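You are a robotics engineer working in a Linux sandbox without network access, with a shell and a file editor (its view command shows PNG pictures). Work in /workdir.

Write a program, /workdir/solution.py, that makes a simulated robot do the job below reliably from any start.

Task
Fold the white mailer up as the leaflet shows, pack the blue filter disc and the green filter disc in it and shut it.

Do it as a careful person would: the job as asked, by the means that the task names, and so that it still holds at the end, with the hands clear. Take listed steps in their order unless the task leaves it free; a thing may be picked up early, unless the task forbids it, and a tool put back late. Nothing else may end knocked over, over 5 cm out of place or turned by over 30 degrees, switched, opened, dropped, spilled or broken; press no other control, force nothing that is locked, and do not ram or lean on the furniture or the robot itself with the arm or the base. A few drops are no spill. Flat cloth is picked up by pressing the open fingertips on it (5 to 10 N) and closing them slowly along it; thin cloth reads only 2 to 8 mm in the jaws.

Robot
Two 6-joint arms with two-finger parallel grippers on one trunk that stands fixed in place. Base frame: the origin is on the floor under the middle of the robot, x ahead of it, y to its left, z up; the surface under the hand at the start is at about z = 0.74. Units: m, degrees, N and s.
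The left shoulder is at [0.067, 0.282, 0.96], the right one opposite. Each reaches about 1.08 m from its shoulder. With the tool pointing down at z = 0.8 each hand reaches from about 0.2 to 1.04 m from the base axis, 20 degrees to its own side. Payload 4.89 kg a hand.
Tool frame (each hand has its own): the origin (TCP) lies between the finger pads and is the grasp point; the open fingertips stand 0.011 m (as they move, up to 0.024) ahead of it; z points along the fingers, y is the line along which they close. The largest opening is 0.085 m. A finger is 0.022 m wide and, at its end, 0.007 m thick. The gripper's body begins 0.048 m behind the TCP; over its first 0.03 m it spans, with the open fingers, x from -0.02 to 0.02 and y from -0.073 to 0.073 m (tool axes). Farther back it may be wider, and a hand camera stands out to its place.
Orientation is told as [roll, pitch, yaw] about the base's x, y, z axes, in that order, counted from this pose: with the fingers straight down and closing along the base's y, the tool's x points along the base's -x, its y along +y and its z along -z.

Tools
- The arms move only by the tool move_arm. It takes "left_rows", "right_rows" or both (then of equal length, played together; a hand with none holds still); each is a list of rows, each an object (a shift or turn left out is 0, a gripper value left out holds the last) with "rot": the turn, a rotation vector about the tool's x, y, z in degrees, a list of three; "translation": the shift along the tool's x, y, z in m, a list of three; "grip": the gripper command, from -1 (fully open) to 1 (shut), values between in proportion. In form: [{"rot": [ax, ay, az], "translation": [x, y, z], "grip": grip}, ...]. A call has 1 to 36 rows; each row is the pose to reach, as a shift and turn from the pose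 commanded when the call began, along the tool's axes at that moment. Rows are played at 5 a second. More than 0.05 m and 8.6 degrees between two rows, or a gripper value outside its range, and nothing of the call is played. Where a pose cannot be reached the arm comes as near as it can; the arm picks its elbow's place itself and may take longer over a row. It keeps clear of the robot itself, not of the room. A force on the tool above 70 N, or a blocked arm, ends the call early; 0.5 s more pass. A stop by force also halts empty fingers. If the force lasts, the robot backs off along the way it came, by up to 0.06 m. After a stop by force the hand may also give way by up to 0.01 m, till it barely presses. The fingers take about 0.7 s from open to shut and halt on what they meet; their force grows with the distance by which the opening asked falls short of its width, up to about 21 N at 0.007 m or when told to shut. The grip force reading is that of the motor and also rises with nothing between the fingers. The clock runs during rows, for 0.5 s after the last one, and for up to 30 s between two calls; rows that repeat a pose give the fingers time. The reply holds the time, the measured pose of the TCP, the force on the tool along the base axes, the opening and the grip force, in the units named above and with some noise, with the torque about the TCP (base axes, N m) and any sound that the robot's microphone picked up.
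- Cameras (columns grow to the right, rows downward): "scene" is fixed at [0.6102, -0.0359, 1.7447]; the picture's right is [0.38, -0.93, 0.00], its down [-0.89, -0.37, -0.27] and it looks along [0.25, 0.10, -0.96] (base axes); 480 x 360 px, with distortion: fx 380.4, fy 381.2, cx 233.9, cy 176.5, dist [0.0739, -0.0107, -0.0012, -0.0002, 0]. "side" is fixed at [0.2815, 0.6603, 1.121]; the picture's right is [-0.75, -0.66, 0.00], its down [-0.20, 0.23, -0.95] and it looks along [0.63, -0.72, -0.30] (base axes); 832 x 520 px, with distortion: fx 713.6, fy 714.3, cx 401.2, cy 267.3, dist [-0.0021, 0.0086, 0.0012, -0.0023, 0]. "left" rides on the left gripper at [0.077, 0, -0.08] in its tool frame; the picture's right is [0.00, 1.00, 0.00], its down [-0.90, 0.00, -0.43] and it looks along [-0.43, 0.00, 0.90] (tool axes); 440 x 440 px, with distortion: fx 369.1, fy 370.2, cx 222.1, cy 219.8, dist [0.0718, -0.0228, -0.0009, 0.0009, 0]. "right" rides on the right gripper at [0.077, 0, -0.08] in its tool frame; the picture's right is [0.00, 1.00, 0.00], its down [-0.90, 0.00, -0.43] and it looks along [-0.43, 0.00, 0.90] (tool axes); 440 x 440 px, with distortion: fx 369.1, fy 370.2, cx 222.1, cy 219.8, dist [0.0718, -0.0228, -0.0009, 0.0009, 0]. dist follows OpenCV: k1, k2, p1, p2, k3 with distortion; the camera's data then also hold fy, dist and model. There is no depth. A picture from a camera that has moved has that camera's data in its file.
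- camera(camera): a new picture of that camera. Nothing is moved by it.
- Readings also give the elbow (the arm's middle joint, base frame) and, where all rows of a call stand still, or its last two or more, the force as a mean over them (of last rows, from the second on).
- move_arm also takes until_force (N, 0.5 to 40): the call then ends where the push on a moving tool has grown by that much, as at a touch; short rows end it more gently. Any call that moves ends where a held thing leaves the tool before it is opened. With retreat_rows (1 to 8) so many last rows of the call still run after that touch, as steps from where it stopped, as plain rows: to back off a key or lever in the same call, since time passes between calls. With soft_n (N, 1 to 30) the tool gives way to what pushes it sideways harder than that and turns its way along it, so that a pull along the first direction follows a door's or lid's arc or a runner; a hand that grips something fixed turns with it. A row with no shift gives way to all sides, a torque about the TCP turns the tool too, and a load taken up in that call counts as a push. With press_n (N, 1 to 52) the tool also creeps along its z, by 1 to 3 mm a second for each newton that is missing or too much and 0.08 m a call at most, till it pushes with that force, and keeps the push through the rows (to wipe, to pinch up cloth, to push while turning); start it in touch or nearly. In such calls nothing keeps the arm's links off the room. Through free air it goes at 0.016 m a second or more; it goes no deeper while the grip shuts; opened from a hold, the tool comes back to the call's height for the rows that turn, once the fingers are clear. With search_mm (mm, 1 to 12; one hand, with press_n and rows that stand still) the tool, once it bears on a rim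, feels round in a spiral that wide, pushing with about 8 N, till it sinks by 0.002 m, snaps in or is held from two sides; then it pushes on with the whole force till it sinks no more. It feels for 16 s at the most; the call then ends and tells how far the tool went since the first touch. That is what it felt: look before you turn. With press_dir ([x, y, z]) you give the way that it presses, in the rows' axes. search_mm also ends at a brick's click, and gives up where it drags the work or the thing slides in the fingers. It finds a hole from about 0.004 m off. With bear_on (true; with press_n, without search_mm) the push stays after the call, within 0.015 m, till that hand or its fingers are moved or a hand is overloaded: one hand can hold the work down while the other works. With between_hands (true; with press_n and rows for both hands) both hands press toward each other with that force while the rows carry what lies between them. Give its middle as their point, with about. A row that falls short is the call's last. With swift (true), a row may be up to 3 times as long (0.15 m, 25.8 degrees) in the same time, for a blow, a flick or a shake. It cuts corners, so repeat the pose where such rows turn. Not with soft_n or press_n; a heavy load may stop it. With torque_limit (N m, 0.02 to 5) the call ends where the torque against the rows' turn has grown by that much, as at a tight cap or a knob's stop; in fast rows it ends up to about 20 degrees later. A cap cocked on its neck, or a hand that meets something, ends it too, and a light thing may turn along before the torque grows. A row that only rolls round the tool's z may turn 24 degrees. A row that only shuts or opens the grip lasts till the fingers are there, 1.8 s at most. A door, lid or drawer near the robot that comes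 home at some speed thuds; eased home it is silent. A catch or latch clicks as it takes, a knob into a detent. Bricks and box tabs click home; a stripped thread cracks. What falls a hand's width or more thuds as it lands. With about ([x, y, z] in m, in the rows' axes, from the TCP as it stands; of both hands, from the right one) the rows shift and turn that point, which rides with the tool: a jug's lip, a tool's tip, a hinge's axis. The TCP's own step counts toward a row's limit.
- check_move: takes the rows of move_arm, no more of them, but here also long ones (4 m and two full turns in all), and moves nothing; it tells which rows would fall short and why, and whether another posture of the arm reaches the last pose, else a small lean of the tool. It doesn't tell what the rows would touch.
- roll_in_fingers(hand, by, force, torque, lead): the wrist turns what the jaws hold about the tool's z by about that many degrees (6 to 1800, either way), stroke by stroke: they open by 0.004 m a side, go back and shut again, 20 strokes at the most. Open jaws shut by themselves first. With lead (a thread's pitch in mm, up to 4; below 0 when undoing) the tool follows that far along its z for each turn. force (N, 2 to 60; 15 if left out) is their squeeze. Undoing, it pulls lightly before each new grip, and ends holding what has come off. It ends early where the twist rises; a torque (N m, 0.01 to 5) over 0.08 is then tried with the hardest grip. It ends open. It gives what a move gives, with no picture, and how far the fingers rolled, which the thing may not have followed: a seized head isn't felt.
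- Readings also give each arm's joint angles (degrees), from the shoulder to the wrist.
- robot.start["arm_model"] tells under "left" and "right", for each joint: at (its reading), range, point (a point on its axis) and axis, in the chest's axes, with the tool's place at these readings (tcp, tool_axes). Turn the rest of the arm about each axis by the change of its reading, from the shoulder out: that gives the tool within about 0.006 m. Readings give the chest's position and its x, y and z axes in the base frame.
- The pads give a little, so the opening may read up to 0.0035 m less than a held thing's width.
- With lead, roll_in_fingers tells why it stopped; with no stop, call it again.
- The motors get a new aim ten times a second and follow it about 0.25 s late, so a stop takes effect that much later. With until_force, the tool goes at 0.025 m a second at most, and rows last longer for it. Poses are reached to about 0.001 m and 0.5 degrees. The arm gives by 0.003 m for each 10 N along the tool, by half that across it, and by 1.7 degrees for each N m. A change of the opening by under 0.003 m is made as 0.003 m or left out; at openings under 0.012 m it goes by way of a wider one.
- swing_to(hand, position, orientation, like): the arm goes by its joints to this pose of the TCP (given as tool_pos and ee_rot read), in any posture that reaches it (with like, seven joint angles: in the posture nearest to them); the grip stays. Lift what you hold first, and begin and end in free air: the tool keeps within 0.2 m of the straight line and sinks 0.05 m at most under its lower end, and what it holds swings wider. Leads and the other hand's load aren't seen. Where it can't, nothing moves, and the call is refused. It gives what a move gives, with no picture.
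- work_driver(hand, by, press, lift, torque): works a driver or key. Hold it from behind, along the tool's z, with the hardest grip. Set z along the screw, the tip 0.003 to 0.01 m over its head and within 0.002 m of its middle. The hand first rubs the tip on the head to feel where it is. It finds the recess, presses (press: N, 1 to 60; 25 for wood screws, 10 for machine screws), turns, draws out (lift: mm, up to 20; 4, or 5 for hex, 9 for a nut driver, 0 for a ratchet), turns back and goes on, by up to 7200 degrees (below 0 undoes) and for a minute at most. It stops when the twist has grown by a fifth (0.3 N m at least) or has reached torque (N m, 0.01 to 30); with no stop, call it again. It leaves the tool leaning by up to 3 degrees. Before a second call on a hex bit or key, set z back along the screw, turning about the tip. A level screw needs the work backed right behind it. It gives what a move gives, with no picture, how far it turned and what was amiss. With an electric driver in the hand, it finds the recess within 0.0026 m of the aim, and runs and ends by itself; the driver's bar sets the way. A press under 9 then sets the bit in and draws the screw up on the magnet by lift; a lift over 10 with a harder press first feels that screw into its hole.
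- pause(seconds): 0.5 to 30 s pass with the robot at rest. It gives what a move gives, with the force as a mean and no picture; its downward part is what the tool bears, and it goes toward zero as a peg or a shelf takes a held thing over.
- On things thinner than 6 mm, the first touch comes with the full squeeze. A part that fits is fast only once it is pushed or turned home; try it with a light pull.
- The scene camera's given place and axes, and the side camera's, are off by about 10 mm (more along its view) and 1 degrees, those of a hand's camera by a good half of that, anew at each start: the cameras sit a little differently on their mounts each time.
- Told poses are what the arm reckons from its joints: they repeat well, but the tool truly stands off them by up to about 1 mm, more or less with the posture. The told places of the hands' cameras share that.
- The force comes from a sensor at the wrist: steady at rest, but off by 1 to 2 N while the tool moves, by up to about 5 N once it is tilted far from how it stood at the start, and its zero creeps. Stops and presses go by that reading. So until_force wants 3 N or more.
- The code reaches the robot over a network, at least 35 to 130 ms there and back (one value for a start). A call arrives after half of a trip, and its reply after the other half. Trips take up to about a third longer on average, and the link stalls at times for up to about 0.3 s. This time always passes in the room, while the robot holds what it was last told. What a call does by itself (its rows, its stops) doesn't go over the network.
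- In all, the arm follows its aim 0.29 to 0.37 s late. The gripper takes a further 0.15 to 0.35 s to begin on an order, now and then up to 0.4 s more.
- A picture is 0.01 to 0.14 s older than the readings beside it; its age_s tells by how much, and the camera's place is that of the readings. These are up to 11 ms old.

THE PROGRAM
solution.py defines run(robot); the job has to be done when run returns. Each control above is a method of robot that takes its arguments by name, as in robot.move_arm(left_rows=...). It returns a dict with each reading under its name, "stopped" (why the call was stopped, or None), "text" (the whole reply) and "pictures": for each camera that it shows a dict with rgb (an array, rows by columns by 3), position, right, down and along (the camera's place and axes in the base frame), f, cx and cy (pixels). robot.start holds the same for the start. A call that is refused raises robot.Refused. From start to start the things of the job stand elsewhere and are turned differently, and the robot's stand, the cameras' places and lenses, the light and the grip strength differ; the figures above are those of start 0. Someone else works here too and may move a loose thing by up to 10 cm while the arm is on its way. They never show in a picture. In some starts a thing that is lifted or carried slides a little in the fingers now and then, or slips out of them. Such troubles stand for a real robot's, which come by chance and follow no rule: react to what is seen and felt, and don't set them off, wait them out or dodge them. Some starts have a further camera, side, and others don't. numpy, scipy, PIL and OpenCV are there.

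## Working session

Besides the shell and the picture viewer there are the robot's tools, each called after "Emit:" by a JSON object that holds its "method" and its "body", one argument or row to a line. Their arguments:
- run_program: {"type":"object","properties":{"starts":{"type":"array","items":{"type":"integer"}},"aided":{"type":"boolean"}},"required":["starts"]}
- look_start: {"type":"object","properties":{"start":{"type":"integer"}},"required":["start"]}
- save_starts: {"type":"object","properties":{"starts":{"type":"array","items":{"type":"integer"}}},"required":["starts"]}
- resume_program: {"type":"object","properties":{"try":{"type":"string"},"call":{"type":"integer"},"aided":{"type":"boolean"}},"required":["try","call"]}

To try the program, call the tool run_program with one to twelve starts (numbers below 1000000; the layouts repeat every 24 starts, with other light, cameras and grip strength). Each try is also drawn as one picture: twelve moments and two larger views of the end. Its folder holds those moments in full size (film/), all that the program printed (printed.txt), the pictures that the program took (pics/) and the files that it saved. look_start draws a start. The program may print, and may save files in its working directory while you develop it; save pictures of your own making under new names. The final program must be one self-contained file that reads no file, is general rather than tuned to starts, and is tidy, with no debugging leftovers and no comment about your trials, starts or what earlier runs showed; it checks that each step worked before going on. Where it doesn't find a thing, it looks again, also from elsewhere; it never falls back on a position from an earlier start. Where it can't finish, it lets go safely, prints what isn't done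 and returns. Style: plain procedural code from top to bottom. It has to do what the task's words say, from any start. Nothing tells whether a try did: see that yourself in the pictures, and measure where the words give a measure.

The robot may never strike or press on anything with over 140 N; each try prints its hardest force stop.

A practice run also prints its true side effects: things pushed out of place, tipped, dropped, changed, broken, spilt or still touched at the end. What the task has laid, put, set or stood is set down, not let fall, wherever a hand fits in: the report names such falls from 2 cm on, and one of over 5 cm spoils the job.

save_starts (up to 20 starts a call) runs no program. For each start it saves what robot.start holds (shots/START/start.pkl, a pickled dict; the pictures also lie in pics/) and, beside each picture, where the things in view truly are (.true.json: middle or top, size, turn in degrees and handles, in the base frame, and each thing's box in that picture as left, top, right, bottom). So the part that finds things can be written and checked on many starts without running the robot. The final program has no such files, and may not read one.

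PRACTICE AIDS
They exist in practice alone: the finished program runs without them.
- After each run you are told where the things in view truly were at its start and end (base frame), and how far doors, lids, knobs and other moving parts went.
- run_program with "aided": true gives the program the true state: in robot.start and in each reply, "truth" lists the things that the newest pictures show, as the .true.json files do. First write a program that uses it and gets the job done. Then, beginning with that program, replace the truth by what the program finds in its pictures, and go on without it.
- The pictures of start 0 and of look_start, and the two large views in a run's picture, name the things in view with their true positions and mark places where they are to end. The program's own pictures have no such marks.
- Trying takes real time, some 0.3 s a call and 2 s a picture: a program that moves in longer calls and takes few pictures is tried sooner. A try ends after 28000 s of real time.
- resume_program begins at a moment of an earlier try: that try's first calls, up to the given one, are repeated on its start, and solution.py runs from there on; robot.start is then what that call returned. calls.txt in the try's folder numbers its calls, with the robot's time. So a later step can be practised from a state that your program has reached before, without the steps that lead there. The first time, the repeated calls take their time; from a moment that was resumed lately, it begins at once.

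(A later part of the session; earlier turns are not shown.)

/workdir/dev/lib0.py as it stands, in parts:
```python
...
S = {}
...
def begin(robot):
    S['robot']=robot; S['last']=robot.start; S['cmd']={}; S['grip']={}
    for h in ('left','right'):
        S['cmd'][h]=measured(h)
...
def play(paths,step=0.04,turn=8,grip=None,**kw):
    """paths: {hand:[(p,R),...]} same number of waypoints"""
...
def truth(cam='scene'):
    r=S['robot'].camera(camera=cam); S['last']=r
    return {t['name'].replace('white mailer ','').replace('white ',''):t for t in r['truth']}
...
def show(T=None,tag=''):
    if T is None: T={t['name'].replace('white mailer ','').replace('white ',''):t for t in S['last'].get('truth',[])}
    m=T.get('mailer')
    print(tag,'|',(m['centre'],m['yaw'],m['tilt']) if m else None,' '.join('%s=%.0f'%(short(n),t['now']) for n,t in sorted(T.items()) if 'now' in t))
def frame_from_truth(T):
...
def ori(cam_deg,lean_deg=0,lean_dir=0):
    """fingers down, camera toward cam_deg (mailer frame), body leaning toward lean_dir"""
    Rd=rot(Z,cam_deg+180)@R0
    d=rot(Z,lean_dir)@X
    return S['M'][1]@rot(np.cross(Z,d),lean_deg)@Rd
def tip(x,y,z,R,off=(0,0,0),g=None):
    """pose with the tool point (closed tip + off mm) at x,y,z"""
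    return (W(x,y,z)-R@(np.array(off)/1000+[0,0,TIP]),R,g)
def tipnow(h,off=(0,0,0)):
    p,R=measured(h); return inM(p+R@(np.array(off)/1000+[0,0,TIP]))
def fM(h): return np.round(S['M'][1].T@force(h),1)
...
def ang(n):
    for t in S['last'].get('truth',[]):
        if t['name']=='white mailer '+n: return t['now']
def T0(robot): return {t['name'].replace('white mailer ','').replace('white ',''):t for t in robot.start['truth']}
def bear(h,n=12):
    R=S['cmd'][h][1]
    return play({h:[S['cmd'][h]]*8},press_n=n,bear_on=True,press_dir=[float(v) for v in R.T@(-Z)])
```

Emit:
{"method": "run_program", "body": {
  "starts": [4],
  "aided": true
}}

```text
start 4: the program ran to its end; ended at 137 s after 98 calls; force stops 0; side effects: none; picture: runs/011_start4/film.png
truly, at the start (base frame, m): white mailer middle [0.731, 0.006, 0.741], turned -87.0 degrees; blue filter disc middle [0.762, 0.321, 0.749], turned 98.0 degrees; white mailer inside top [0.735, 0.006, 0.743], turned -87.0 degrees; green filter disc middle [0.957, -0.314, 0.749], turned -62.0 degrees; white mailer left inner wall middle [0.722, 0.19, 0.741], turned to -0.0 degrees (shut 90.0, open 0.0); white mailer left wall top middle [0.724, 0.156, 0.741], turned to -0.0 degrees (shut 90.0, open 0.0); white mailer left front ear middle [0.645, 0.105, 0.741], turned to -0.0 degrees (shut 90.0, open 0.0); white mailer left outer wall middle [0.726, 0.121, 0.741], turned to -0.0 degrees (shut 90.0, open 0.0); white mailer left back ear middle [0.808, 0.113, 0.741], turned to 0.0 degrees (shut 90.0, open 0.0); white mailer right inner wall middle [0.74, -0.177, 0.741], turned to -0.0 degrees (shut 90.0, open 0.0); white mailer right wall top middle [0.739, -0.143, 0.741], turned to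 -0.0 degrees (shut 90.0, open 0.0); white mailer front wall middle [0.649, 0.002, 0.741], turned to 0.0 degrees (shut 90.0, open 0.0); white mailer right front ear middle [0.655, -0.1, 0.741], turned to -0.0 degrees (shut 90.0, open 0.0); white mailer right outer wall middle [0.737, -0.109, 0.741], turned to -0.0 degrees (shut 90.0, open 0.0); white mailer left lid wing middle [0.891, 0.109, 0.741], turned to 0.0 degrees (shut 90.0, open 0.0); white mailer back wall middle [0.814, 0.01, 0.741], turned to -0.0 degrees (shut 90.0, open 0.0)
truly, at the end (base frame, m): white mailer middle [0.731, 0.006, 0.741], turned -87.0 degrees; blue filter disc middle [0.762, 0.321, 0.749], turned 98.0 degrees; white mailer inside top [0.735, 0.006, 0.743], turned -87.0 degrees; green filter disc middle [0.957, -0.314, 0.749], turned -62.0 degrees; white mailer right inner wall middle [0.74, -0.177, 0.741], turned to -0.0 degrees (shut 90.0, open 0.0); white mailer right wall top middle [0.739, -0.143, 0.741], turned to -0.0 degrees (shut 90.0, open 0.0); white mailer right outer wall middle [0.737, -0.109, 0.741], turned to -0.0 degrees (shut 90.0, open 0.0); white mailer right front ear middle [0.655, -0.1, 0.741], turned to -0.0 degrees (shut 90.0, open 0.0); white mailer right back ear middle [0.818, -0.092, 0.741], turned to 0.0 degrees (shut 90.0, open 0.0); white mailer right lid wing middle [0.9, -0.08, 0.741], turned to 0.0 degrees (shut 90.0, open 0.0); white mailer front wall middle [0.649, 0.002, 0.741], turned to 0.0 degrees (shut 90.0, open 0.0); white mailer left inner wall middle [0.722, 0.19, 0.741], turned to -0.0 degrees (shut 90.0, open 0.0); white mailer back wall middle [0.814, 0.01, 0.741], turned to -0.0 degrees (shut 90.0, open 0.0); white mailer left wall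 top middle [0.724, 0.156, 0.741], turned to -0.0 degrees (shut 90.0, open 0.0); white mailer lid middle [0.896, 0.015, 0.741], turned to -0.0 degrees (shut 90.0, open 0.0); white mailer left outer wall middle [0.726, 0.121, 0.741], turned to -0.0 degrees (shut 90.0, open 0.0)
truly, parts that move: white mailer left inner wall turns from 90 (shut) to 0 (open) degrees: -0 at the start, -0 to -0 on the way, -0 at the end; white mailer left wall top turns from 90 (shut) to 0 (open) degrees: -0 at the start, -0 to -0 on the way, -0 at the end; white mailer left front ear turns from 90 (shut) to 0 (open) degrees: -0 at the start, -0 to -0 on the way, -0 at the end; white mailer left outer wall turns from 90 (shut) to 0 (open) degrees: -0 at the start, -0 to -0 on the way, -0 at the end; white mailer left back ear turns from 90 (shut) to 0 (open) degrees: 0 at the start, 0 to 0 on the way, 0 at the end; white mailer right inner wall turns from 90 (shut) to 0 (open) degrees: -0 at the start, -0 to -0 on the way, -0 at the end; white mailer right wall top turns from 90 (shut) to 0 (open) degrees: -0 at the start, -0 to -0 on the way, -0 at the end; white mailer front wall turns from 90 (shut) to 0 (open) degrees: 0 at the start, 0 to 0 on the way, 0 at the end
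TE ['the right forearm leant on something, up to 14 N']
   NOTE ['the right forearm leant on something, up to 32 N', 'hardest press of base, trunk or arm so far: 32 N', 'stops so far: 1']
180 40 3.2 [0.5 2.2 3.2] [ 0.5 -2.6 -0.2] [0.27, 0.03, 0.01] [40.2 -0.1 -0.2] 0.0
180 50 17.9 [-5.5 24.6 18.1] [ 0.5 -2.3  0.1] [0.19, 0.04, 0.0] [46.5  0.1  1.1] 0.0
180 60 22.9 [-10.2  43.9  23.4] [ 0.4 -2.3 -0.2] [0.19, 0.03, -0.01] [52.5  0.3  2.1] 0.0
180 65 25.4 [-18.3  56.7  24.3] [ 0.8 -2.9 -0.3] [0.23, 0.06, 0.01] [56.9  0.3  3.8] 0.0
   NOTE ['the right forearm leant on something, up to 13 N', 'hardest press of base, trunk or arm so far: 92 N', 'stops so far: 17']
   NOTE ['hardest press of base, trunk or arm so far: 92 N', 'stops so far: 17']
   NOTE ['hardest press of base, trunk or arm so far: 92 N', 'stops so far: 17']
90 0 0.4 [-0.1 -0.4  0.6] [ 1. -2.  5.] [0.03, -0.02, 0.01] [  0.   -0.4 -90. ] 0.0
   NOTE ['hardest press of base, trunk or arm so far: 92 N', 'stops so far: 17']
   NOTE ['hardest press of base, trunk or arm so far: 92 N', 'stops so far: 17']
   NOTE ['hardest press of base, trunk or arm so far: 92 N', 'stops so far: 17']
   NOTE ['hardest press of base, trunk or arm so far: 92 N', 'stops so far: 17']
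90 10 2.1 [-0.1  0.2  2.2] [-0.7  0.1  5.4] [-0.01, -0.05, 0.0] [ -0.2  10.1 -90. ] 0.0
   NOTE ['hardest press of base, trunk or arm so far: 92 N', 'stops so far: 17']
   NOTE ['hardest press of base, trunk or arm so far: 92 N', 'stops so far: 17']
   NOTE ['hardest press of base, trunk or arm so far: 92 N', 'stops so far: 17']
   NOTE ['hardest press of base, trunk or arm so far: 92 N', 'stops so far: 17']
90 20 3.9 [-0.1 -0.   3.9] [-1.6 -0.4  3.1] [0.07, -0.16, -0.06] [  0.   20.2 -90. ] 0.0
   NOTE ['hardest press of base, trunk or arm so far: 92 N', 'stops so far: 17']
   NOTE ['hardest press of base, trunk or arm so far: 92 N', 'stops so far: 17']
   NOTE ['hardest press of base, trunk or arm so far: 92 N', 'stops so far: 17']
   NOTE ['hardest press of base, trunk or arm so far: 92 N', 'stops so far: 17']
90 30 5.8 [-0.3 -0.3  5.8] [ 0.2 -0.7  2.5] [0.14, 0.07, 0.05] [ -0.2  30.  -90.1] 0.0
   NOTE ['hardest press of base, trunk or arm so far: 92 N', 'stops so far: 17']
90 45 33.7 [-1.  25.9 34. ] [-0.1 -1.6 -0.1] [0.16, -0.03, -0.06] [  0.8  43.5 -88.2] 0.0
90 60 35.8 [-4.6 42.9 35.9] [ 0.2 -2.  -1.2] [0.29, 0.02, -0.04] [  1.3  52.2 -87. ] 0.0
90 70 35.0 [-10.2  61.4  35.3] [ 0.9 -3.  -0.3] [0.21, 0.07, 0.03] [  2.4  58.6 -84.9] 0.0
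```

```bash
cd /workdir; grep -v NOTE runs/011_start4/printed.txt | cut -c1-150; ls runs/011_start4/
```

```text
   SHORT left 0.0595 5.0
   SHORT left 0.1047 0.2
   SHORT left 0.2199 0.4
   SHORT left 0.0215 0.2
180 0 0.2 [-0.  -0.2  0.2] [0.5 1.1 3.7] [0.03, -0.08, 0.02] [0.3 0.1 0. ] 0.0
180 10 1.1 [-0.1  0.1  0.7] [-1.9 -3.   5.2] [0.04, -0.06, -0.03] [10.   0.1  0. ] 0.0
180 20 1.6 [-0.1  0.4  1.6] [-0.2 -0.9  2.6] [0.15, 0.0, 0.02] [20.3  0.1  0.1] 0.0
180 30 2.5 [0.2 0.2 2.4] [ 0.4 -0.6  2.7] [0.12, -0.07, -0.01] [30.   0.2  0.2] 0.0
180 40 3.2 [0.5 2.2 3.2] [ 0.5 -2.6 -0.2] [0.27, 0.03, 0.01] [40.2 -0.1 -0.2] 0.0
180 50 17.9 [-5.5 24.6 18.1] [ 0.5 -2.3  0.1] [0.19, 0.04, 0.0] [46.5  0.1  1.1] 0.0
180 60 22.9 [-10.2  43.9  23.4] [ 0.4 -2.3 -0.2] [0.19, 0.03, -0.01] [52.5  0.3  2.1] 0.0
180 65 25.4 [-18.3  56.7  24.3] [ 0.8 -2.9 -0.3] [0.23, 0.06, 0.01] [56.9  0.3  3.8] 0.0
90 0 0.4 [-0.1 -0.4  0.6] [ 1. -2.  5.] [0.03, -0.02, 0.01] [  0.   -0.4 -90. ] 0.0
90 10 2.1 [-0.1  0.2  2.2] [-0.7  0.1  5.4] [-0.01, -0.05, 0.0] [ -0.2  10.1 -90. ] 0.0
90 20 3.9 [-0.1 -0.   3.9] [-1.6 -0.4  3.1] [0.07, -0.16, -0.06] [  0.   20.2 -90. ] 0.0
90 30 5.8 [-0.3 -0.3  5.8] [ 0.2 -0.7  2.5] [0.14, 0.07, 0.05] [ -0.2  30.  -90.1] 0.0
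90 45 33.7 [-1.  25.9 34. ] [-0.1 -1.6 -0.1] [0.16, -0.03, -0.06] [  0.8  43.5 -88.2] 0.0
90 60 35.8 [-4.6 42.9 35.9] [ 0.2 -2.  -1.2] [0.29, 0.02, -0.04] [  1.3  52.2 -87. ] 0.0
90 70 35.0 [-10.2  61.4  35.3] [ 0.9 -3.  -0.3] [0.21, 0.07, 0.03] [  2.4  58.6 -84.9] 0.0
calls.txt
film
film.png
pics
printed.txt
solution.py
views.pkl
```

View /workdir/runs/011_start4/film.png

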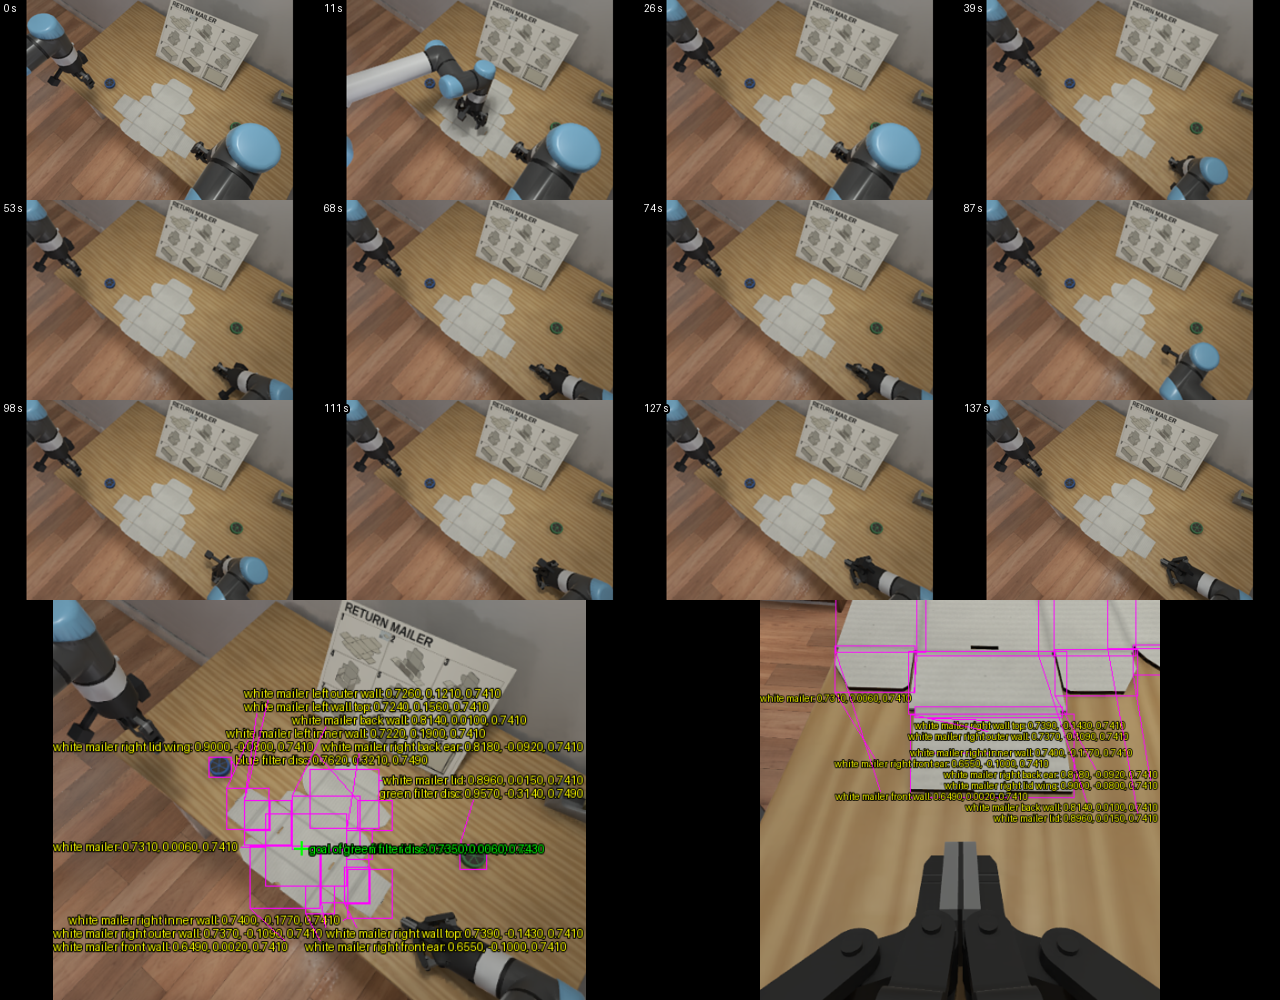

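```bash
cd /workdir; cat > dev/rect.py <<'E'
import pickle,numpy as np,cv2
def project(pic,P):
    d=P-pic['position']; z=d@pic['along']; x=d@pic['right']/z; y=d@pic['down']/z
    k1,k2,p1,p2,k3=pic['dist']; r2=x*x+y*y; f=1+k1*r2+k2*r2**2+k3*r2**3
    return np.stack([pic['f']*(x*f+2*p1*x*y+p2*(r2+2*x*x))+pic['cx'],pic['fy']*(y*f+p1*(r2+2*y*y)+2*p2*x*y)+pic['cy']],-1)
if __name__=='__main__':
    out,(o,R)=pickle.load(open('runs/011_start4/views.pkl','rb'))
    sc=2
    xs=np.arange(-240,240,1/sc); ys=np.arange(300,-140,-1/sc)
    G=np.stack(np.meshgrid(xs,ys),-1); P=o+np.concatenate([G,np.full(G.shape[:2]+(1,),3.0)],-1)/1000@R.T
    ims=[]
    for p in out:
        print(R.T@(p['position']-o),R.T@p['along'])
        uv=project(p,P).astype(np.float32); im=cv2.remap(p['rgb'],uv[...,0],uv[...,1],cv2.INTER_CUBIC)
        ims.append(im)
    M=np.vstack([np.hstack(ims[:4]),np.hstack(ims[4:]+[ims[0]*0])])
    cv2.imwrite('pics/a.png',cv2.resize(M,None,fx=.4,fy=.4,interpolation=cv2.INTER_AREA)[...,::-1])
E
python3 dev/rect.py
```

```text
[-0.05324001  0.00258425  0.33      ] [ 0.00586299  0.08761687 -0.9961    ]
[-0.12043059  0.00042185  0.2105    ] [ 8.74479873e-04 -2.54662226e-03 -1.00000000e+00]
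[-0.10757766  0.0494435   0.2097    ] [ 1.33816335e-03  7.34383320e-04 -1.00000000e+00]
[ 0.00035194 -0.05925646  0.2104    ] [ 0.00262119  0.00237263 -1.        ]
[-0.00061511 -0.0002354   0.2095    ] [ 0.00304555  0.00285212 -1.        ]
[-0.10011592  0.00021168  0.2106    ] [ 6.59363697e-04 -8.33810239e-04 -1.00000000e+00]
[-0.01424571  0.03368416  0.3142    ] [ 0.00371486  0.00221806 -1.        ]
```

View /workdir/pics/a.png

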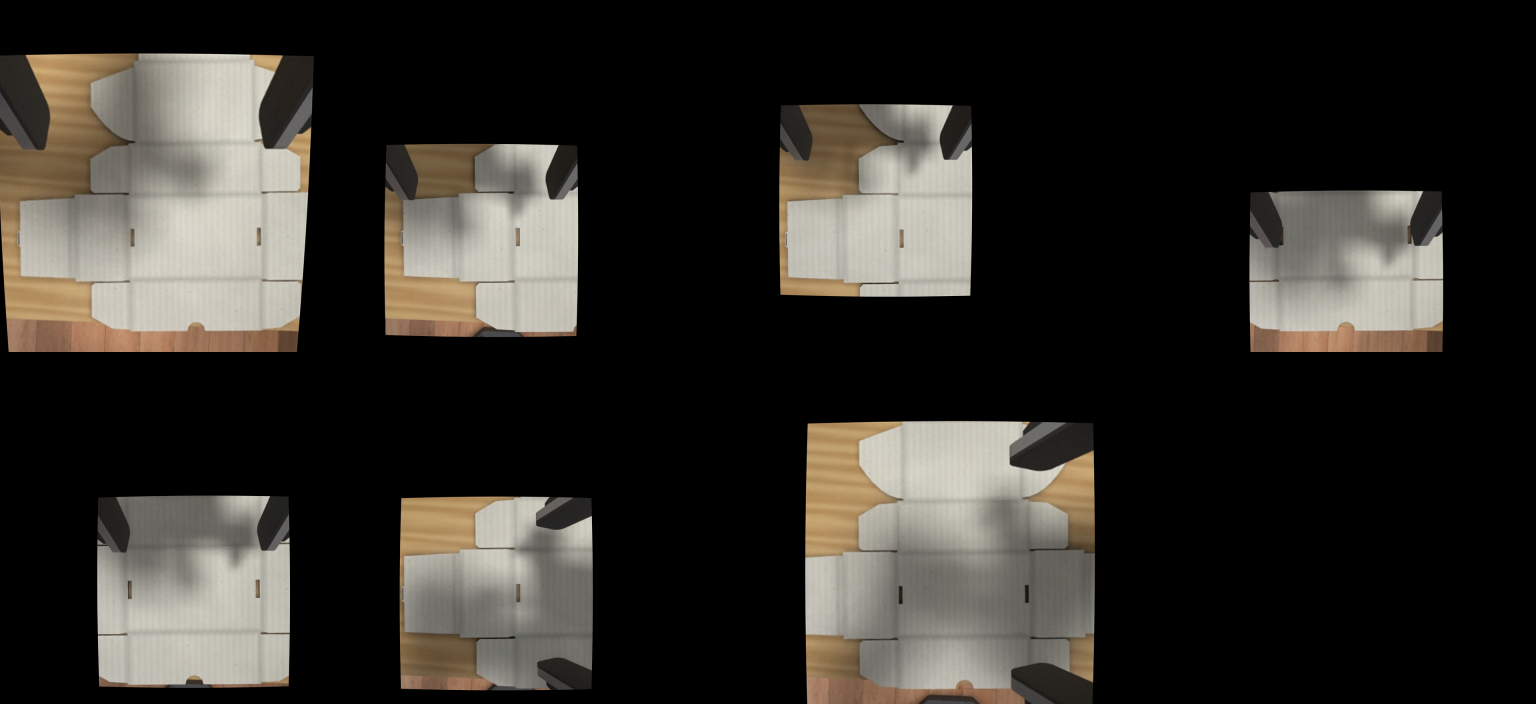

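```bash
cd /workdir; cat > dev/r2.py <<'E'
import pickle,numpy as np,cv2,json,glob,sys
sys.path.insert(0,'dev')
from rect import project
from scipy.optimize import least_squares
out,(o,R)=pickle.load(open('runs/011_start4/views.pkl','rb'))
sc=4
def grid(x0,x1,y0,y1):
    xs=np.arange(x0,x1,1/sc); ys=np.arange(y1,y0,-1/sc)
    return np.stack(np.meshgrid(xs,ys),-1)
def draw(im,x0,x1,y0,y1):
    for x in range(x0,x1,10):
        for y in range(y0,y1,10):
            cv2.circle(im,((x-x0)*sc,(y1-y)*sc),2 if x%50==0 and y%50==0 else 1,(255,0,0),-1)
            if x%50==0 and y%50==0: cv2.putText(im,f'{x},{y}',((x-x0)*sc+3,(y1-y)*sc-3),0,0.4,(0,0,255))
    return im
B=(-230,140,-130,230)
G=grid(*B)
ims=[]
for k,(s,dx,dy) in ((0,(1,0,0)),):
    P=o+np.concatenate([G*s+[dx,dy],np.full(G.shape[:2]+(1,),3.0)],-1)/1000@R.T
    uv=project(out[k],P).astype(np.float32); ims.append(draw(cv2.remap(out[k]['rgb'],uv[...,0],uv[...,1],cv2.INTER_CUBIC),*B))
cv2.imwrite('pics/a.png',np.hstack(ims)[...,::-1])
E
python3 dev/r2.py
```

```text
(no output)
```

View /workdir/pics/a.png

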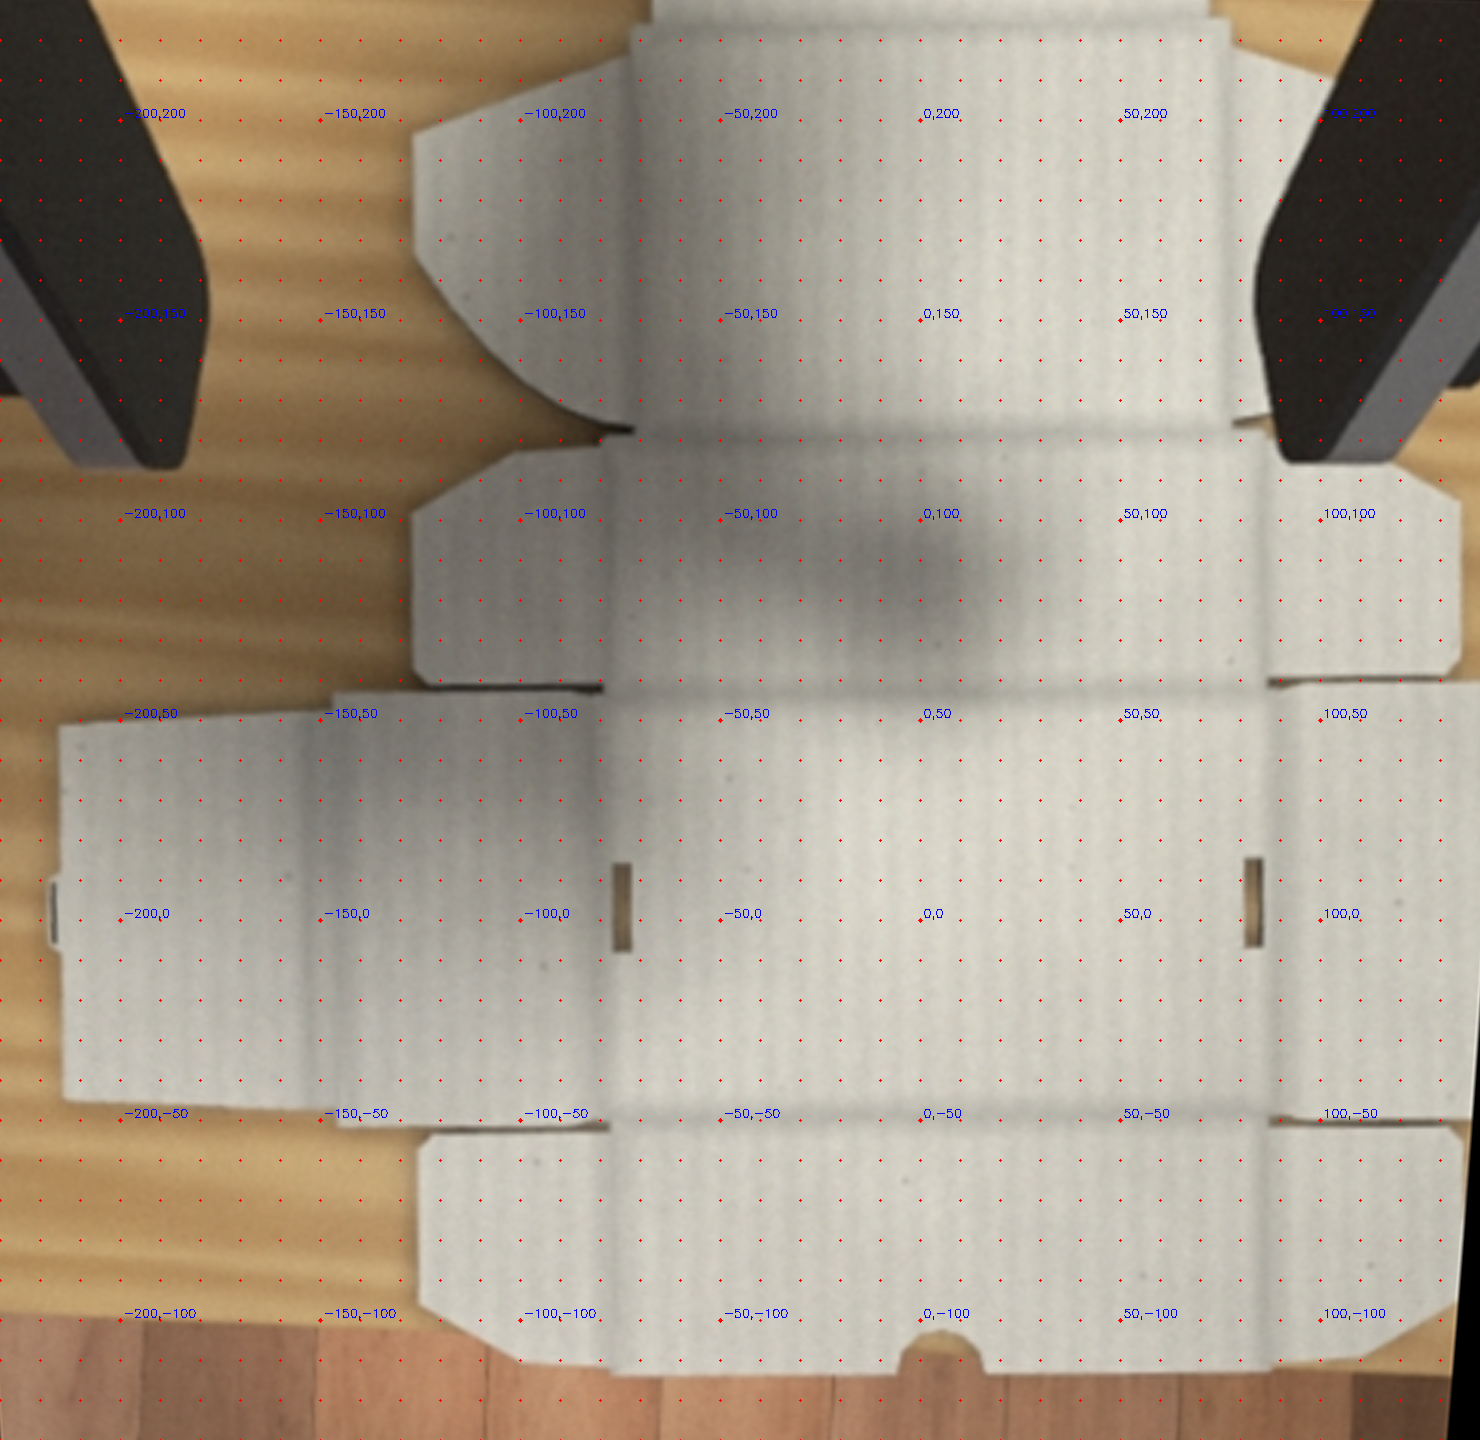

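```bash
cd /workdir/dev; cat > e3.py <<'E'
def run(robot):
    begin(robot)
    frame_from_truth(T0(robot))
    Rr=ori(-30,35,45); Rl=ori(-90); o=(-11,0,0); x=-25
    play({'right':[tip(-10,35,60,Rr,g=1)],'left':[tip(x,-122,60,Rl,o,g=1)]})
    play({'right':[tip(-10,35,7,Rr,g=1)],'left':[tip(x,-122,5,Rl,o,g=1)]})
    bear('right',20)
    truth('side')
    play({'left':[tip(x,-118,0,Rl,o)]*3})
    r=play({'left':[tip(x,-105,0,Rl,o)]},step=0.001,until_force=4); y0=tipnow('left',o)[1]; print(tipnow('left',o),fM('left'),fM('right'))
    def arc(a,r):
        a=np.radians(a); return (x,-51.5-r*np.cos(a)-1.5*np.sin(a),1.5+r*np.sin(a)-1.5*np.cos(a))
    r0=-y0-51.5-2.5
    play({'left':[tip(*arc(0,r0),Rl,o)]*3}); print(tipnow('left',o),fM('left'),ang('front wall'))
    for a0 in (0,10,20,30,40):
        play({'left':[tip(*arc(a,r0),Rl,o) for a in range(a0,a0+11,2)]+[tip(*arc(a0+10,r0),Rl,o)]*3}); print(a0+10,tipnow('left',o),fM('left'),ang('front wall'))
    play({'left':[tip(x,-130,45,Rl,o)]*3}); print('released',fM('left'),ang('front wall'))
    robot.pause(seconds=3); show(truth('side'))
    if ang('front wall')<10: return
    R2=ori(-90,30,-90)
    play({'left':[tip(x,-135,25,R2,o),tip(x,-135,12,R2,o)]})
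    for a in (45,60,75,90,110,130):
        play({'left':[tip(*arc(b,52),R2,o) for b in range(12,a+1,10)]+[tip(*arc(a,52),R2,o)]*4}); print(a,tipnow('left',o),fM('left'),ang('front wall'))
        play({'left':[tip(*arc(b,52),R2,o) for b in range(a,11,-10)]+[tip(*arc(12,52),R2,o)]*4}); print('   back',fM('left'),ang('front wall'))
    robot.pause(seconds=10); show(truth('side'))
    robot.pause(seconds=30); show(truth('side'))
E
cat lib0.py e3.py > ../solution.py
```

```text
(no output)
```

Emit:
{"method": "run_program", "body": {
  "starts": [4],
  "aided": true
}}

```text
start 4: the program ran to its end; ended at 108 s after 32 calls; force stops 0; side effects: return box is still touched; picture: runs/012_start4/film.png
truly, at the start (base frame, m): white mailer middle [0.731, 0.006, 0.741], turned -87.0 degrees; blue filter disc middle [0.762, 0.321, 0.749], turned 98.0 degrees; white mailer inside top [0.735, 0.006, 0.743], turned -87.0 degrees; green filter disc middle [0.957, -0.314, 0.749], turned -62.0 degrees; white mailer left inner wall middle [0.722, 0.19, 0.741], turned to -0.0 degrees (shut 90.0, open 0.0); white mailer left wall top middle [0.724, 0.156, 0.741], turned to -0.0 degrees (shut 90.0, open 0.0); white mailer left front ear middle [0.645, 0.105, 0.741], turned to -0.0 degrees (shut 90.0, open 0.0); white mailer left outer wall middle [0.726, 0.121, 0.741], turned to -0.0 degrees (shut 90.0, open 0.0); white mailer left back ear middle [0.808, 0.113, 0.741], turned to 0.0 degrees (shut 90.0, open 0.0); white mailer right inner wall middle [0.74, -0.177, 0.741], turned to -0.0 degrees (shut 90.0, open 0.0); white mailer right wall top middle [0.739, -0.143, 0.741], turned to -0.0 degrees (shut 90.0, open 0.0); white mailer front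 wall middle [0.649, 0.002, 0.741], turned to 0.0 degrees (shut 90.0, open 0.0); white mailer right front ear middle [0.655, -0.1, 0.741], turned to -0.0 degrees (shut 90.0, open 0.0); white mailer right outer wall middle [0.737, -0.109, 0.741], turned to -0.0 degrees (shut 90.0, open 0.0); white mailer left lid wing middle [0.891, 0.109, 0.741], turned to 0.0 degrees (shut 90.0, open 0.0); white mailer back wall middle [0.814, 0.01, 0.741], turned to -0.0 degrees (shut 90.0, open 0.0)
truly, at the end (base frame, m): white mailer middle [0.733, 0.006, 0.741], turned -87.0 degrees; blue filter disc middle [0.762, 0.321, 0.749], turned 98.0 degrees; white mailer inside top [0.737, 0.006, 0.743], turned -87.0 degrees; green filter disc middle [0.957, -0.314, 0.749], turned -62.0 degrees; white mailer back wall middle [0.816, 0.01, 0.742], turned to 0.1 degrees (shut 90.0, open 0.0); white mailer front wall middle [0.67, 0.003, 0.77], turned to 67.0 degrees (shut 90.0, open 0.0); white mailer left front ear middle [0.665, 0.106, 0.769], turned to -0.0 degrees (shut 90.0, open 0.0); white mailer right back ear middle [0.819, -0.092, 0.742], turned to 0.0 degrees (shut 90.0, open 0.0); white mailer left back ear middle [0.81, 0.112, 0.742], turned to 0.0 degrees (shut 90.0, open 0.0); white mailer lid middle [0.897, 0.014, 0.742], turned to -0.1 degrees (shut 90.0, open 0.0); white mailer right outer wall middle [0.738, -0.109, 0.742], turned to 0.1 degrees (shut 90.0, open 0.0); white mailer left outer wall middle [0.728, 0.121, 0.742], turned to 0.1 degrees (shut 90.0, open 0.0); white mailer right front ear middle [0.675, -0.099, 0.769], turned to -0.0 degrees (shut 90.0, open 0.0); white mailer right lid wing middle [0.902, -0.081, 0.742], turned to -0.0 degrees (shut 90.0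, open 0.0); white mailer left lid wing middle [0.893, 0.109, 0.742], turned to -0.0 degrees (shut 90.0, open 0.0); white mailer right wall top middle [0.74, -0.143, 0.742], turned to -0.0 degrees (shut 90.0, open 0.0)
truly, parts that move: white mailer left inner wall turns from 90 (shut) to 0 (open) degrees: -0 at the start, -0 to -0 on the way, -0 at the end; white mailer left wall top turns from 90 (shut) to 0 (open) degrees: -0 at the start, -0 to -0 on the way, -0 at the end; white mailer left front ear turns from 90 (shut) to 0 (open) degrees: -0 at the start, -0 to -0 on the way, -0 at the end; white mailer left outer wall turns from 90 (shut) to 0 (open) degrees: -0 at the start, -0 to 0.1 on the way, 0.1 at the end; white mailer left back ear turns from 90 (shut) to 0 (open) degrees: 0 at the start, 0 to 0 on the way, 0 at the end; white mailer right inner wall turns from 90 (shut) to 0 (open) degrees: -0 at the start, -0 to -0 on the way, -0 at the end; white mailer right wall top turns from 90 (shut) to 0 (open) degrees: -0 at the start, -0 to -0 on the way, -0 at the end; white mailer front wall turns from 90 (shut) to 0 (open) degrees: 0 at the start, 0 to 128.6 on the way, 67 at the end
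[ -25.2 -114.3    1.3] [ 0.1 -0.6  0.3] [ 2.1 -2.9 19.6]
[ -24.7 -113.8   -0.6] [-1.  -5.6  2. ] -0.0
10 [ -24.7 -112.7    8.6] [-0.  -4.3 -1.8] 8.2
20 [ -24.9 -110.9   18. ] [-0.8 -6.  -2.5] 13.6
30 [ -24.8 -106.7   28. ] [-0.6 -6.5 -1.3] 24.9
40 [ -24.9 -100.6   38. ] [-1.3 -7.   0.6] 36.6
50 [-24.8 -93.5  45.9] [-1.3 -6.4  1.5] 46.4
released [0.  0.  0.2] 19.4
 | ([0.733, 0.006, 0.741], -87.0, 0) BW=0 FW=19 LBE=0 LFE=0 LLW=-0 LOW=0 L=-0 RBE=0 RFE=0 RLW=-0 ROW=0 RWT=-0
45 [-24.9 -88.8  36.2] [-1.7 -1.  -2.1] 44.9
   back [-1.   1.6  0.1] 22.0
60 [-25.1 -78.5  45.1] [-1.7 -0.6 -2.4] 56.9
   back [-1.1  1.3  0.2] 27.0
75 [-24.7 -66.4  50.6] [-0.  -2.3 -0.3] 72.2
   back [-0.9  1.8  0.2] 35.5
90 [-25.  -52.5  53.2] [-1.5 -1.8  0.3] 87.8
   back [-0.9  1.4 -0.1] 44.0
110 [-25.3 -35.   50.6] [ 0.4 -1.3  1.1] 107.9
   back [-1.   1.7 -0.1] 55.4
130 [-25.1 -19.1  42.1] [-0.5 -0.8  2.3] 128.6
   back [-0.8  1.4  0.3] 67.0
 | ([0.733, 0.006, 0.741], -87.0, 0) BW=0 FW=67 LBE=0 LFE=-0 LLW=-0 LOW=0 L=-0 RBE=0 RFE=-0 RLW=-0 ROW=0 RWT=-0
 | ([0.733, 0.006, 0.741], -87.0, 0) BW=0 FW=67 LBE=0 LFE=-0 LLW=-0 LOW=0 L=-0 RBE=0 RFE=-0 RLW=-0 ROW=0 RWT=-0
```

```bash
cd /workdir/dev; cat >> lib0.py <<'E'
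def resume(robot):
    begin(robot); T=truth('side'); T.update(truth('scene')); frame_from_truth(T); show(T,'resume'); return T
E
cat > e5.py <<'E'
def run(robot):
    resume(robot)
    Rr=ori(-30,35,45); Rl=ori(-90); o=(-11,0,0); x=-25
    play({'right':[tip(-10,35,30,Rr),tip(50,42,30,Rr),tip(50,42,6,Rr)]}); bear('right',15); truth('side')
    x=-50
    def arc(a,r):
        a=np.radians(a); return (x,-51.5-r*np.cos(a)-1.5*np.sin(a),1.5+r*np.sin(a)-1.5*np.cos(a))
    R2=ori(-90,20,-90)
    play({'left':[tip(*arc(40,52),R2,o)]})
    for a,dw in ((128,0),(128,0),(128,10),(128,30),(140,0),(150,0),(160,0),(170,0),(175,0),(178,0),(178,20)):
        play({'left':[tip(*arc(b,52),R2 if b<130 else Rl,o) for b in range(50,a+1,10)]+[tip(*arc(a,52),R2 if a<130 else Rl,o)]*4}); f0=fM('left')
        if dw: S['last']=robot.pause(seconds=dw)
        print(a,dw,tipnow('left',o),f0,fM('left'),ang('front wall'),end='')
        play({'left':[tip(*arc(b,52),R2 if b<130 else Rl,o) for b in range(a,49,-10)]+[tip(*arc(45,52),R2,o)]*4}); print('   back',fM('left'),ang('front wall'))
    robot.pause(seconds=30); show(truth('side'))
E
cat lib0.py e5.py > ../solution.py
```

```text
(no output)
```

Emit:
{"method": "resume_program", "body": {
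  "try": "runs/012_start4",
  "call": 28,
  "aided": true
}}

```text
start 4: the program ran to its end; ended at 250 s after 33 calls; force stops 0; side effects: return box is still touched; picture: runs/013_start4/film.png
truly, at the start (base frame, m): white mailer middle [0.731, 0.006, 0.741], turned -87.0 degrees; blue filter disc middle [0.762, 0.321, 0.749], turned 98.0 degrees; white mailer inside top [0.735, 0.006, 0.743], turned -87.0 degrees; green filter disc middle [0.957, -0.314, 0.749], turned -62.0 degrees; white mailer left inner wall middle [0.722, 0.19, 0.741], turned to -0.0 degrees (shut 90.0, open 0.0); white mailer left wall top middle [0.724, 0.156, 0.741], turned to -0.0 degrees (shut 90.0, open 0.0); white mailer left front ear middle [0.645, 0.105, 0.741], turned to -0.0 degrees (shut 90.0, open 0.0); white mailer left outer wall middle [0.726, 0.121, 0.741], turned to -0.0 degrees (shut 90.0, open 0.0); white mailer left back ear middle [0.808, 0.113, 0.741], turned to 0.0 degrees (shut 90.0, open 0.0); white mailer right inner wall middle [0.74, -0.177, 0.741], turned to -0.0 degrees (shut 90.0, open 0.0); white mailer right wall top middle [0.739, -0.143, 0.741], turned to -0.0 degrees (shut 90.0, open 0.0); white mailer front wall middle [0.649, 0.002, 0.741], turned to 0.0 degrees (shut 90.0, open 0.0); white mailer right front ear middle [0.655, -0.1, 0.741], turned to -0.0 degrees (shut 90.0, open 0.0); white mailer right outer wall middle [0.737, -0.109, 0.741], turned to -0.0 degrees (shut 90.0, open 0.0); white mailer left lid wing middle [0.891, 0.109, 0.741], turned to 0.0 degrees (shut 90.0, open 0.0); white mailer back wall middle [0.814, 0.01, 0.741], turned to -0.0 degrees (shut 90.0, open 0.0)
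truly, at the end (base frame, m): white mailer middle [0.742, 0.009, 0.741], turned -93.0 degrees; blue filter disc middle [0.762, 0.321, 0.749], turned 98.0 degrees; white mailer inside top [0.746, 0.009, 0.743], turned -93.0 degrees; white mailer right back ear middle [0.819, -0.097, 0.742], turned to 0.1 degrees (shut 90.0, open 0.0); white mailer back wall middle [0.825, 0.005, 0.742], turned to 0.1 degrees (shut 90.0, open 0.0); white mailer right outer wall middle [0.737, -0.105, 0.742], turned to 0.2 degrees (shut 90.0, open 0.0); white mailer front wall middle [0.694, 0.012, 0.772], turned to 96.4 degrees (shut 90.0, open 0.0); white mailer left front ear middle [0.683, 0.108, 0.773], turned to -45.2 degrees (shut 90.0, open 0.0); white mailer right wall top middle [0.735, -0.14, 0.742], turned to -0.0 degrees (shut 90.0, open 0.0); white mailer right front ear middle [0.674, -0.083, 0.773], turned to -45.2 degrees (shut 90.0, open 0.0); white mailer right lid wing middle [0.902, -0.093, 0.742], turned to -0.0 degrees (shut 90.0, open 0.0); white mailer lid middle [0.907, 0.002, 0.742], turned to -0.1 degrees (shut 90.0, open 0.0); white mailer right inner wall middle [0.733, -0.174, 0.742], turned to -0.0 degrees (shut 90.0, open 0.0); white mailer left outer wall middle [0.748, 0.124, 0.742], turned to 0.2 degrees (shut 90.0, open 0.0); white mailer left back ear middle [0.829, 0.108, 0.742], turned to 0.1 degrees (shut 90.0, open 0.0); white mailer left wall top middle [0.75, 0.159, 0.742], turned to -0.1 degrees (shut 90.0, open 0.0)
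truly, parts that move: white mailer left inner wall turns from 90 (shut) to 0 (open) degrees: -0 at the start, -0 to -0 on the way, -0 at the end; white mailer left wall top turns from 90 (shut) to 0 (open) degrees: -0 at the start, -0.1 to -0 on the way, -0.1 at the end; white mailer left front ear turns from 90 (shut) to 0 (open) degrees: -0 at the start, -78.8 to -0 on the way, -45.2 at the end; white mailer left outer wall turns from 90 (shut) to 0 (open) degrees: -0 at the start, -0 to 0.8 on the way, 0.2 at the end; white mailer left back ear turns from 90 (shut) to 0 (open) degrees: 0 at the start, 0 to 0.1 on the way, 0.1 at the end; white mailer right inner wall turns from 90 (shut) to 0 (open) degrees: -0 at the start, -0 to -0 on the way, -0 at the end; white mailer right wall top turns from 90 (shut) to 0 (open) degrees: -0 at the start, -0 to -0 on the way, -0 at the end; white mailer front wall turns from 90 (shut) to 0 (open) degrees: 0 at the start, 0 to 161.3 on the way, 96.4 at the end
resume | ([0.733, 0.006, 0.741], -87.0, 0) BW=0 FW=67 LBE=0 LFE=-0 LLW=-0 LOW=0 L=-0 RBE=0 RFE=-0 RLW=-0 ROW=0 RWT=-0
128 0 [-50.2 -20.8  43.9] [-1.5 -1.2  1.3] [-1.5 -1.2  1.3] 126.5   back [-0.8  1.3  0.1] 69.7
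128 0 [-49.8 -21.2  43.9] [-0.  -0.4  1.9] [-0.  -0.4  1.9] 124.7   back [-0.9  0.8  0.2] 70.7
128 10 [-50.  -20.9  43.9] [-1.3 -0.4  2.1] [-0.7 -0.4  2.2] 124.7   back [-0.3  1.2  0.2] 72.2
128 30 [-50.4 -21.2  44.2] [ 0.7 -0.8  1.7] [-0.1 -0.5  2. ] 124.0   back [-0.4  1.1  0.1] 72.2
140 0 [-50.  -12.4  37.5] [ 0.4 -2.9  3.5] [ 0.4 -2.9  3.5] 135.0   back [-0.6  1.   0.4] 76.1
150 0 [-49.8  -7.3  32.2] [ 0.3 -5.1  8.6] [ 0.3 -5.1  8.6] 142.4   back [-0.1  1.3  0.5] 80.4
160 0 [-49.3  -2.   27.8] [ 1.  -1.8 14.6] [ 1.  -1.8 14.6] 147.3   back [-0.5  1.   0.4] 83.9
170 0 [-49.2   1.2  18.6] [ 1.1 -1.7 13.1] [ 1.1 -1.7 13.1] 158.7   back [-0.   1.1  0.6] 88.7
   SHORT left 0.009 0.4
175 0 [-48.9  -0.1  16.5] [-1.7 -7.3 19.6] [-1.7 -7.3 19.6] 160.8   SHORT left 0.0086 0.3
   back [-0.6  1.2  0.2] 92.5
   SHORT left 0.0113 0.6
178 0 [-49.7   0.5  16.2] [-0.5 -8.  23.2] [-0.5 -8.  23.2] 161.2   SHORT left 0.0102 0.7
   back [-0.7  1.   0.7] 94.5
   SHORT left 0.011 0.6
178 20 [-49.3   0.5  15.6] [ -2.7 -10.   22.7] [-2.4 -7.4 23.2] 161.3   SHORT left 0.01 0.2
   back [-0.5  0.8  0.6] 96.4
 | ([0.742, 0.009, 0.741], -93.0, 0) BW=0 FW=96 LBE=0 LFE=-45 LOW=0 L=-0 RBE=0 RFE=-45 RIW=-0 RLW=-0 ROW=0 RWT=-0
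```

```bash
cd /workdir; cat > dev/r3.py <<'E'
import pickle,numpy as np,cv2,sys
sys.path.insert(0,'dev')
from rect import project
ims=[]
sc=0.2
xs=np.arange(1400,400,-1/sc); ys=np.arange(800,-800,-1/sc)
Yg,Xg=np.meshgrid(ys,xs)
P=np.stack([Xg,Yg,np.full_like(Xg,740)],-1)/1000
for s in range(24):
    d=pickle.load(open(f'shots/{s}/start.pkl','rb')); p=d['pictures']['scene']
    uv=project(p,P).astype(np.float32); im=cv2.remap(cv2.GaussianBlur(p['rgb'],(0,0),0.7),uv[...,0],uv[...,1],cv2.INTER_LINEAR)
    for x in (600,1000): cv2.line(im,(0,int((1400-x)*sc)),(400,int((1400-x)*sc)),(255,0,0),1)
    for y in (0,-700): cv2.line(im,(int((800-y)*sc),0),(int((800-y)*sc),300),(255,0,0),1)
    cv2.putText(im,str(s),(3,15),0,0.5,(255,255,0))
    ims.append(im)
cv2.imwrite('pics/a.png',np.vstack([np.hstack(ims[i*4:i*4+4]) for i in range(6)])[...,::-1])
E
python3 dev/r3.py
```

```text
(no output)
```

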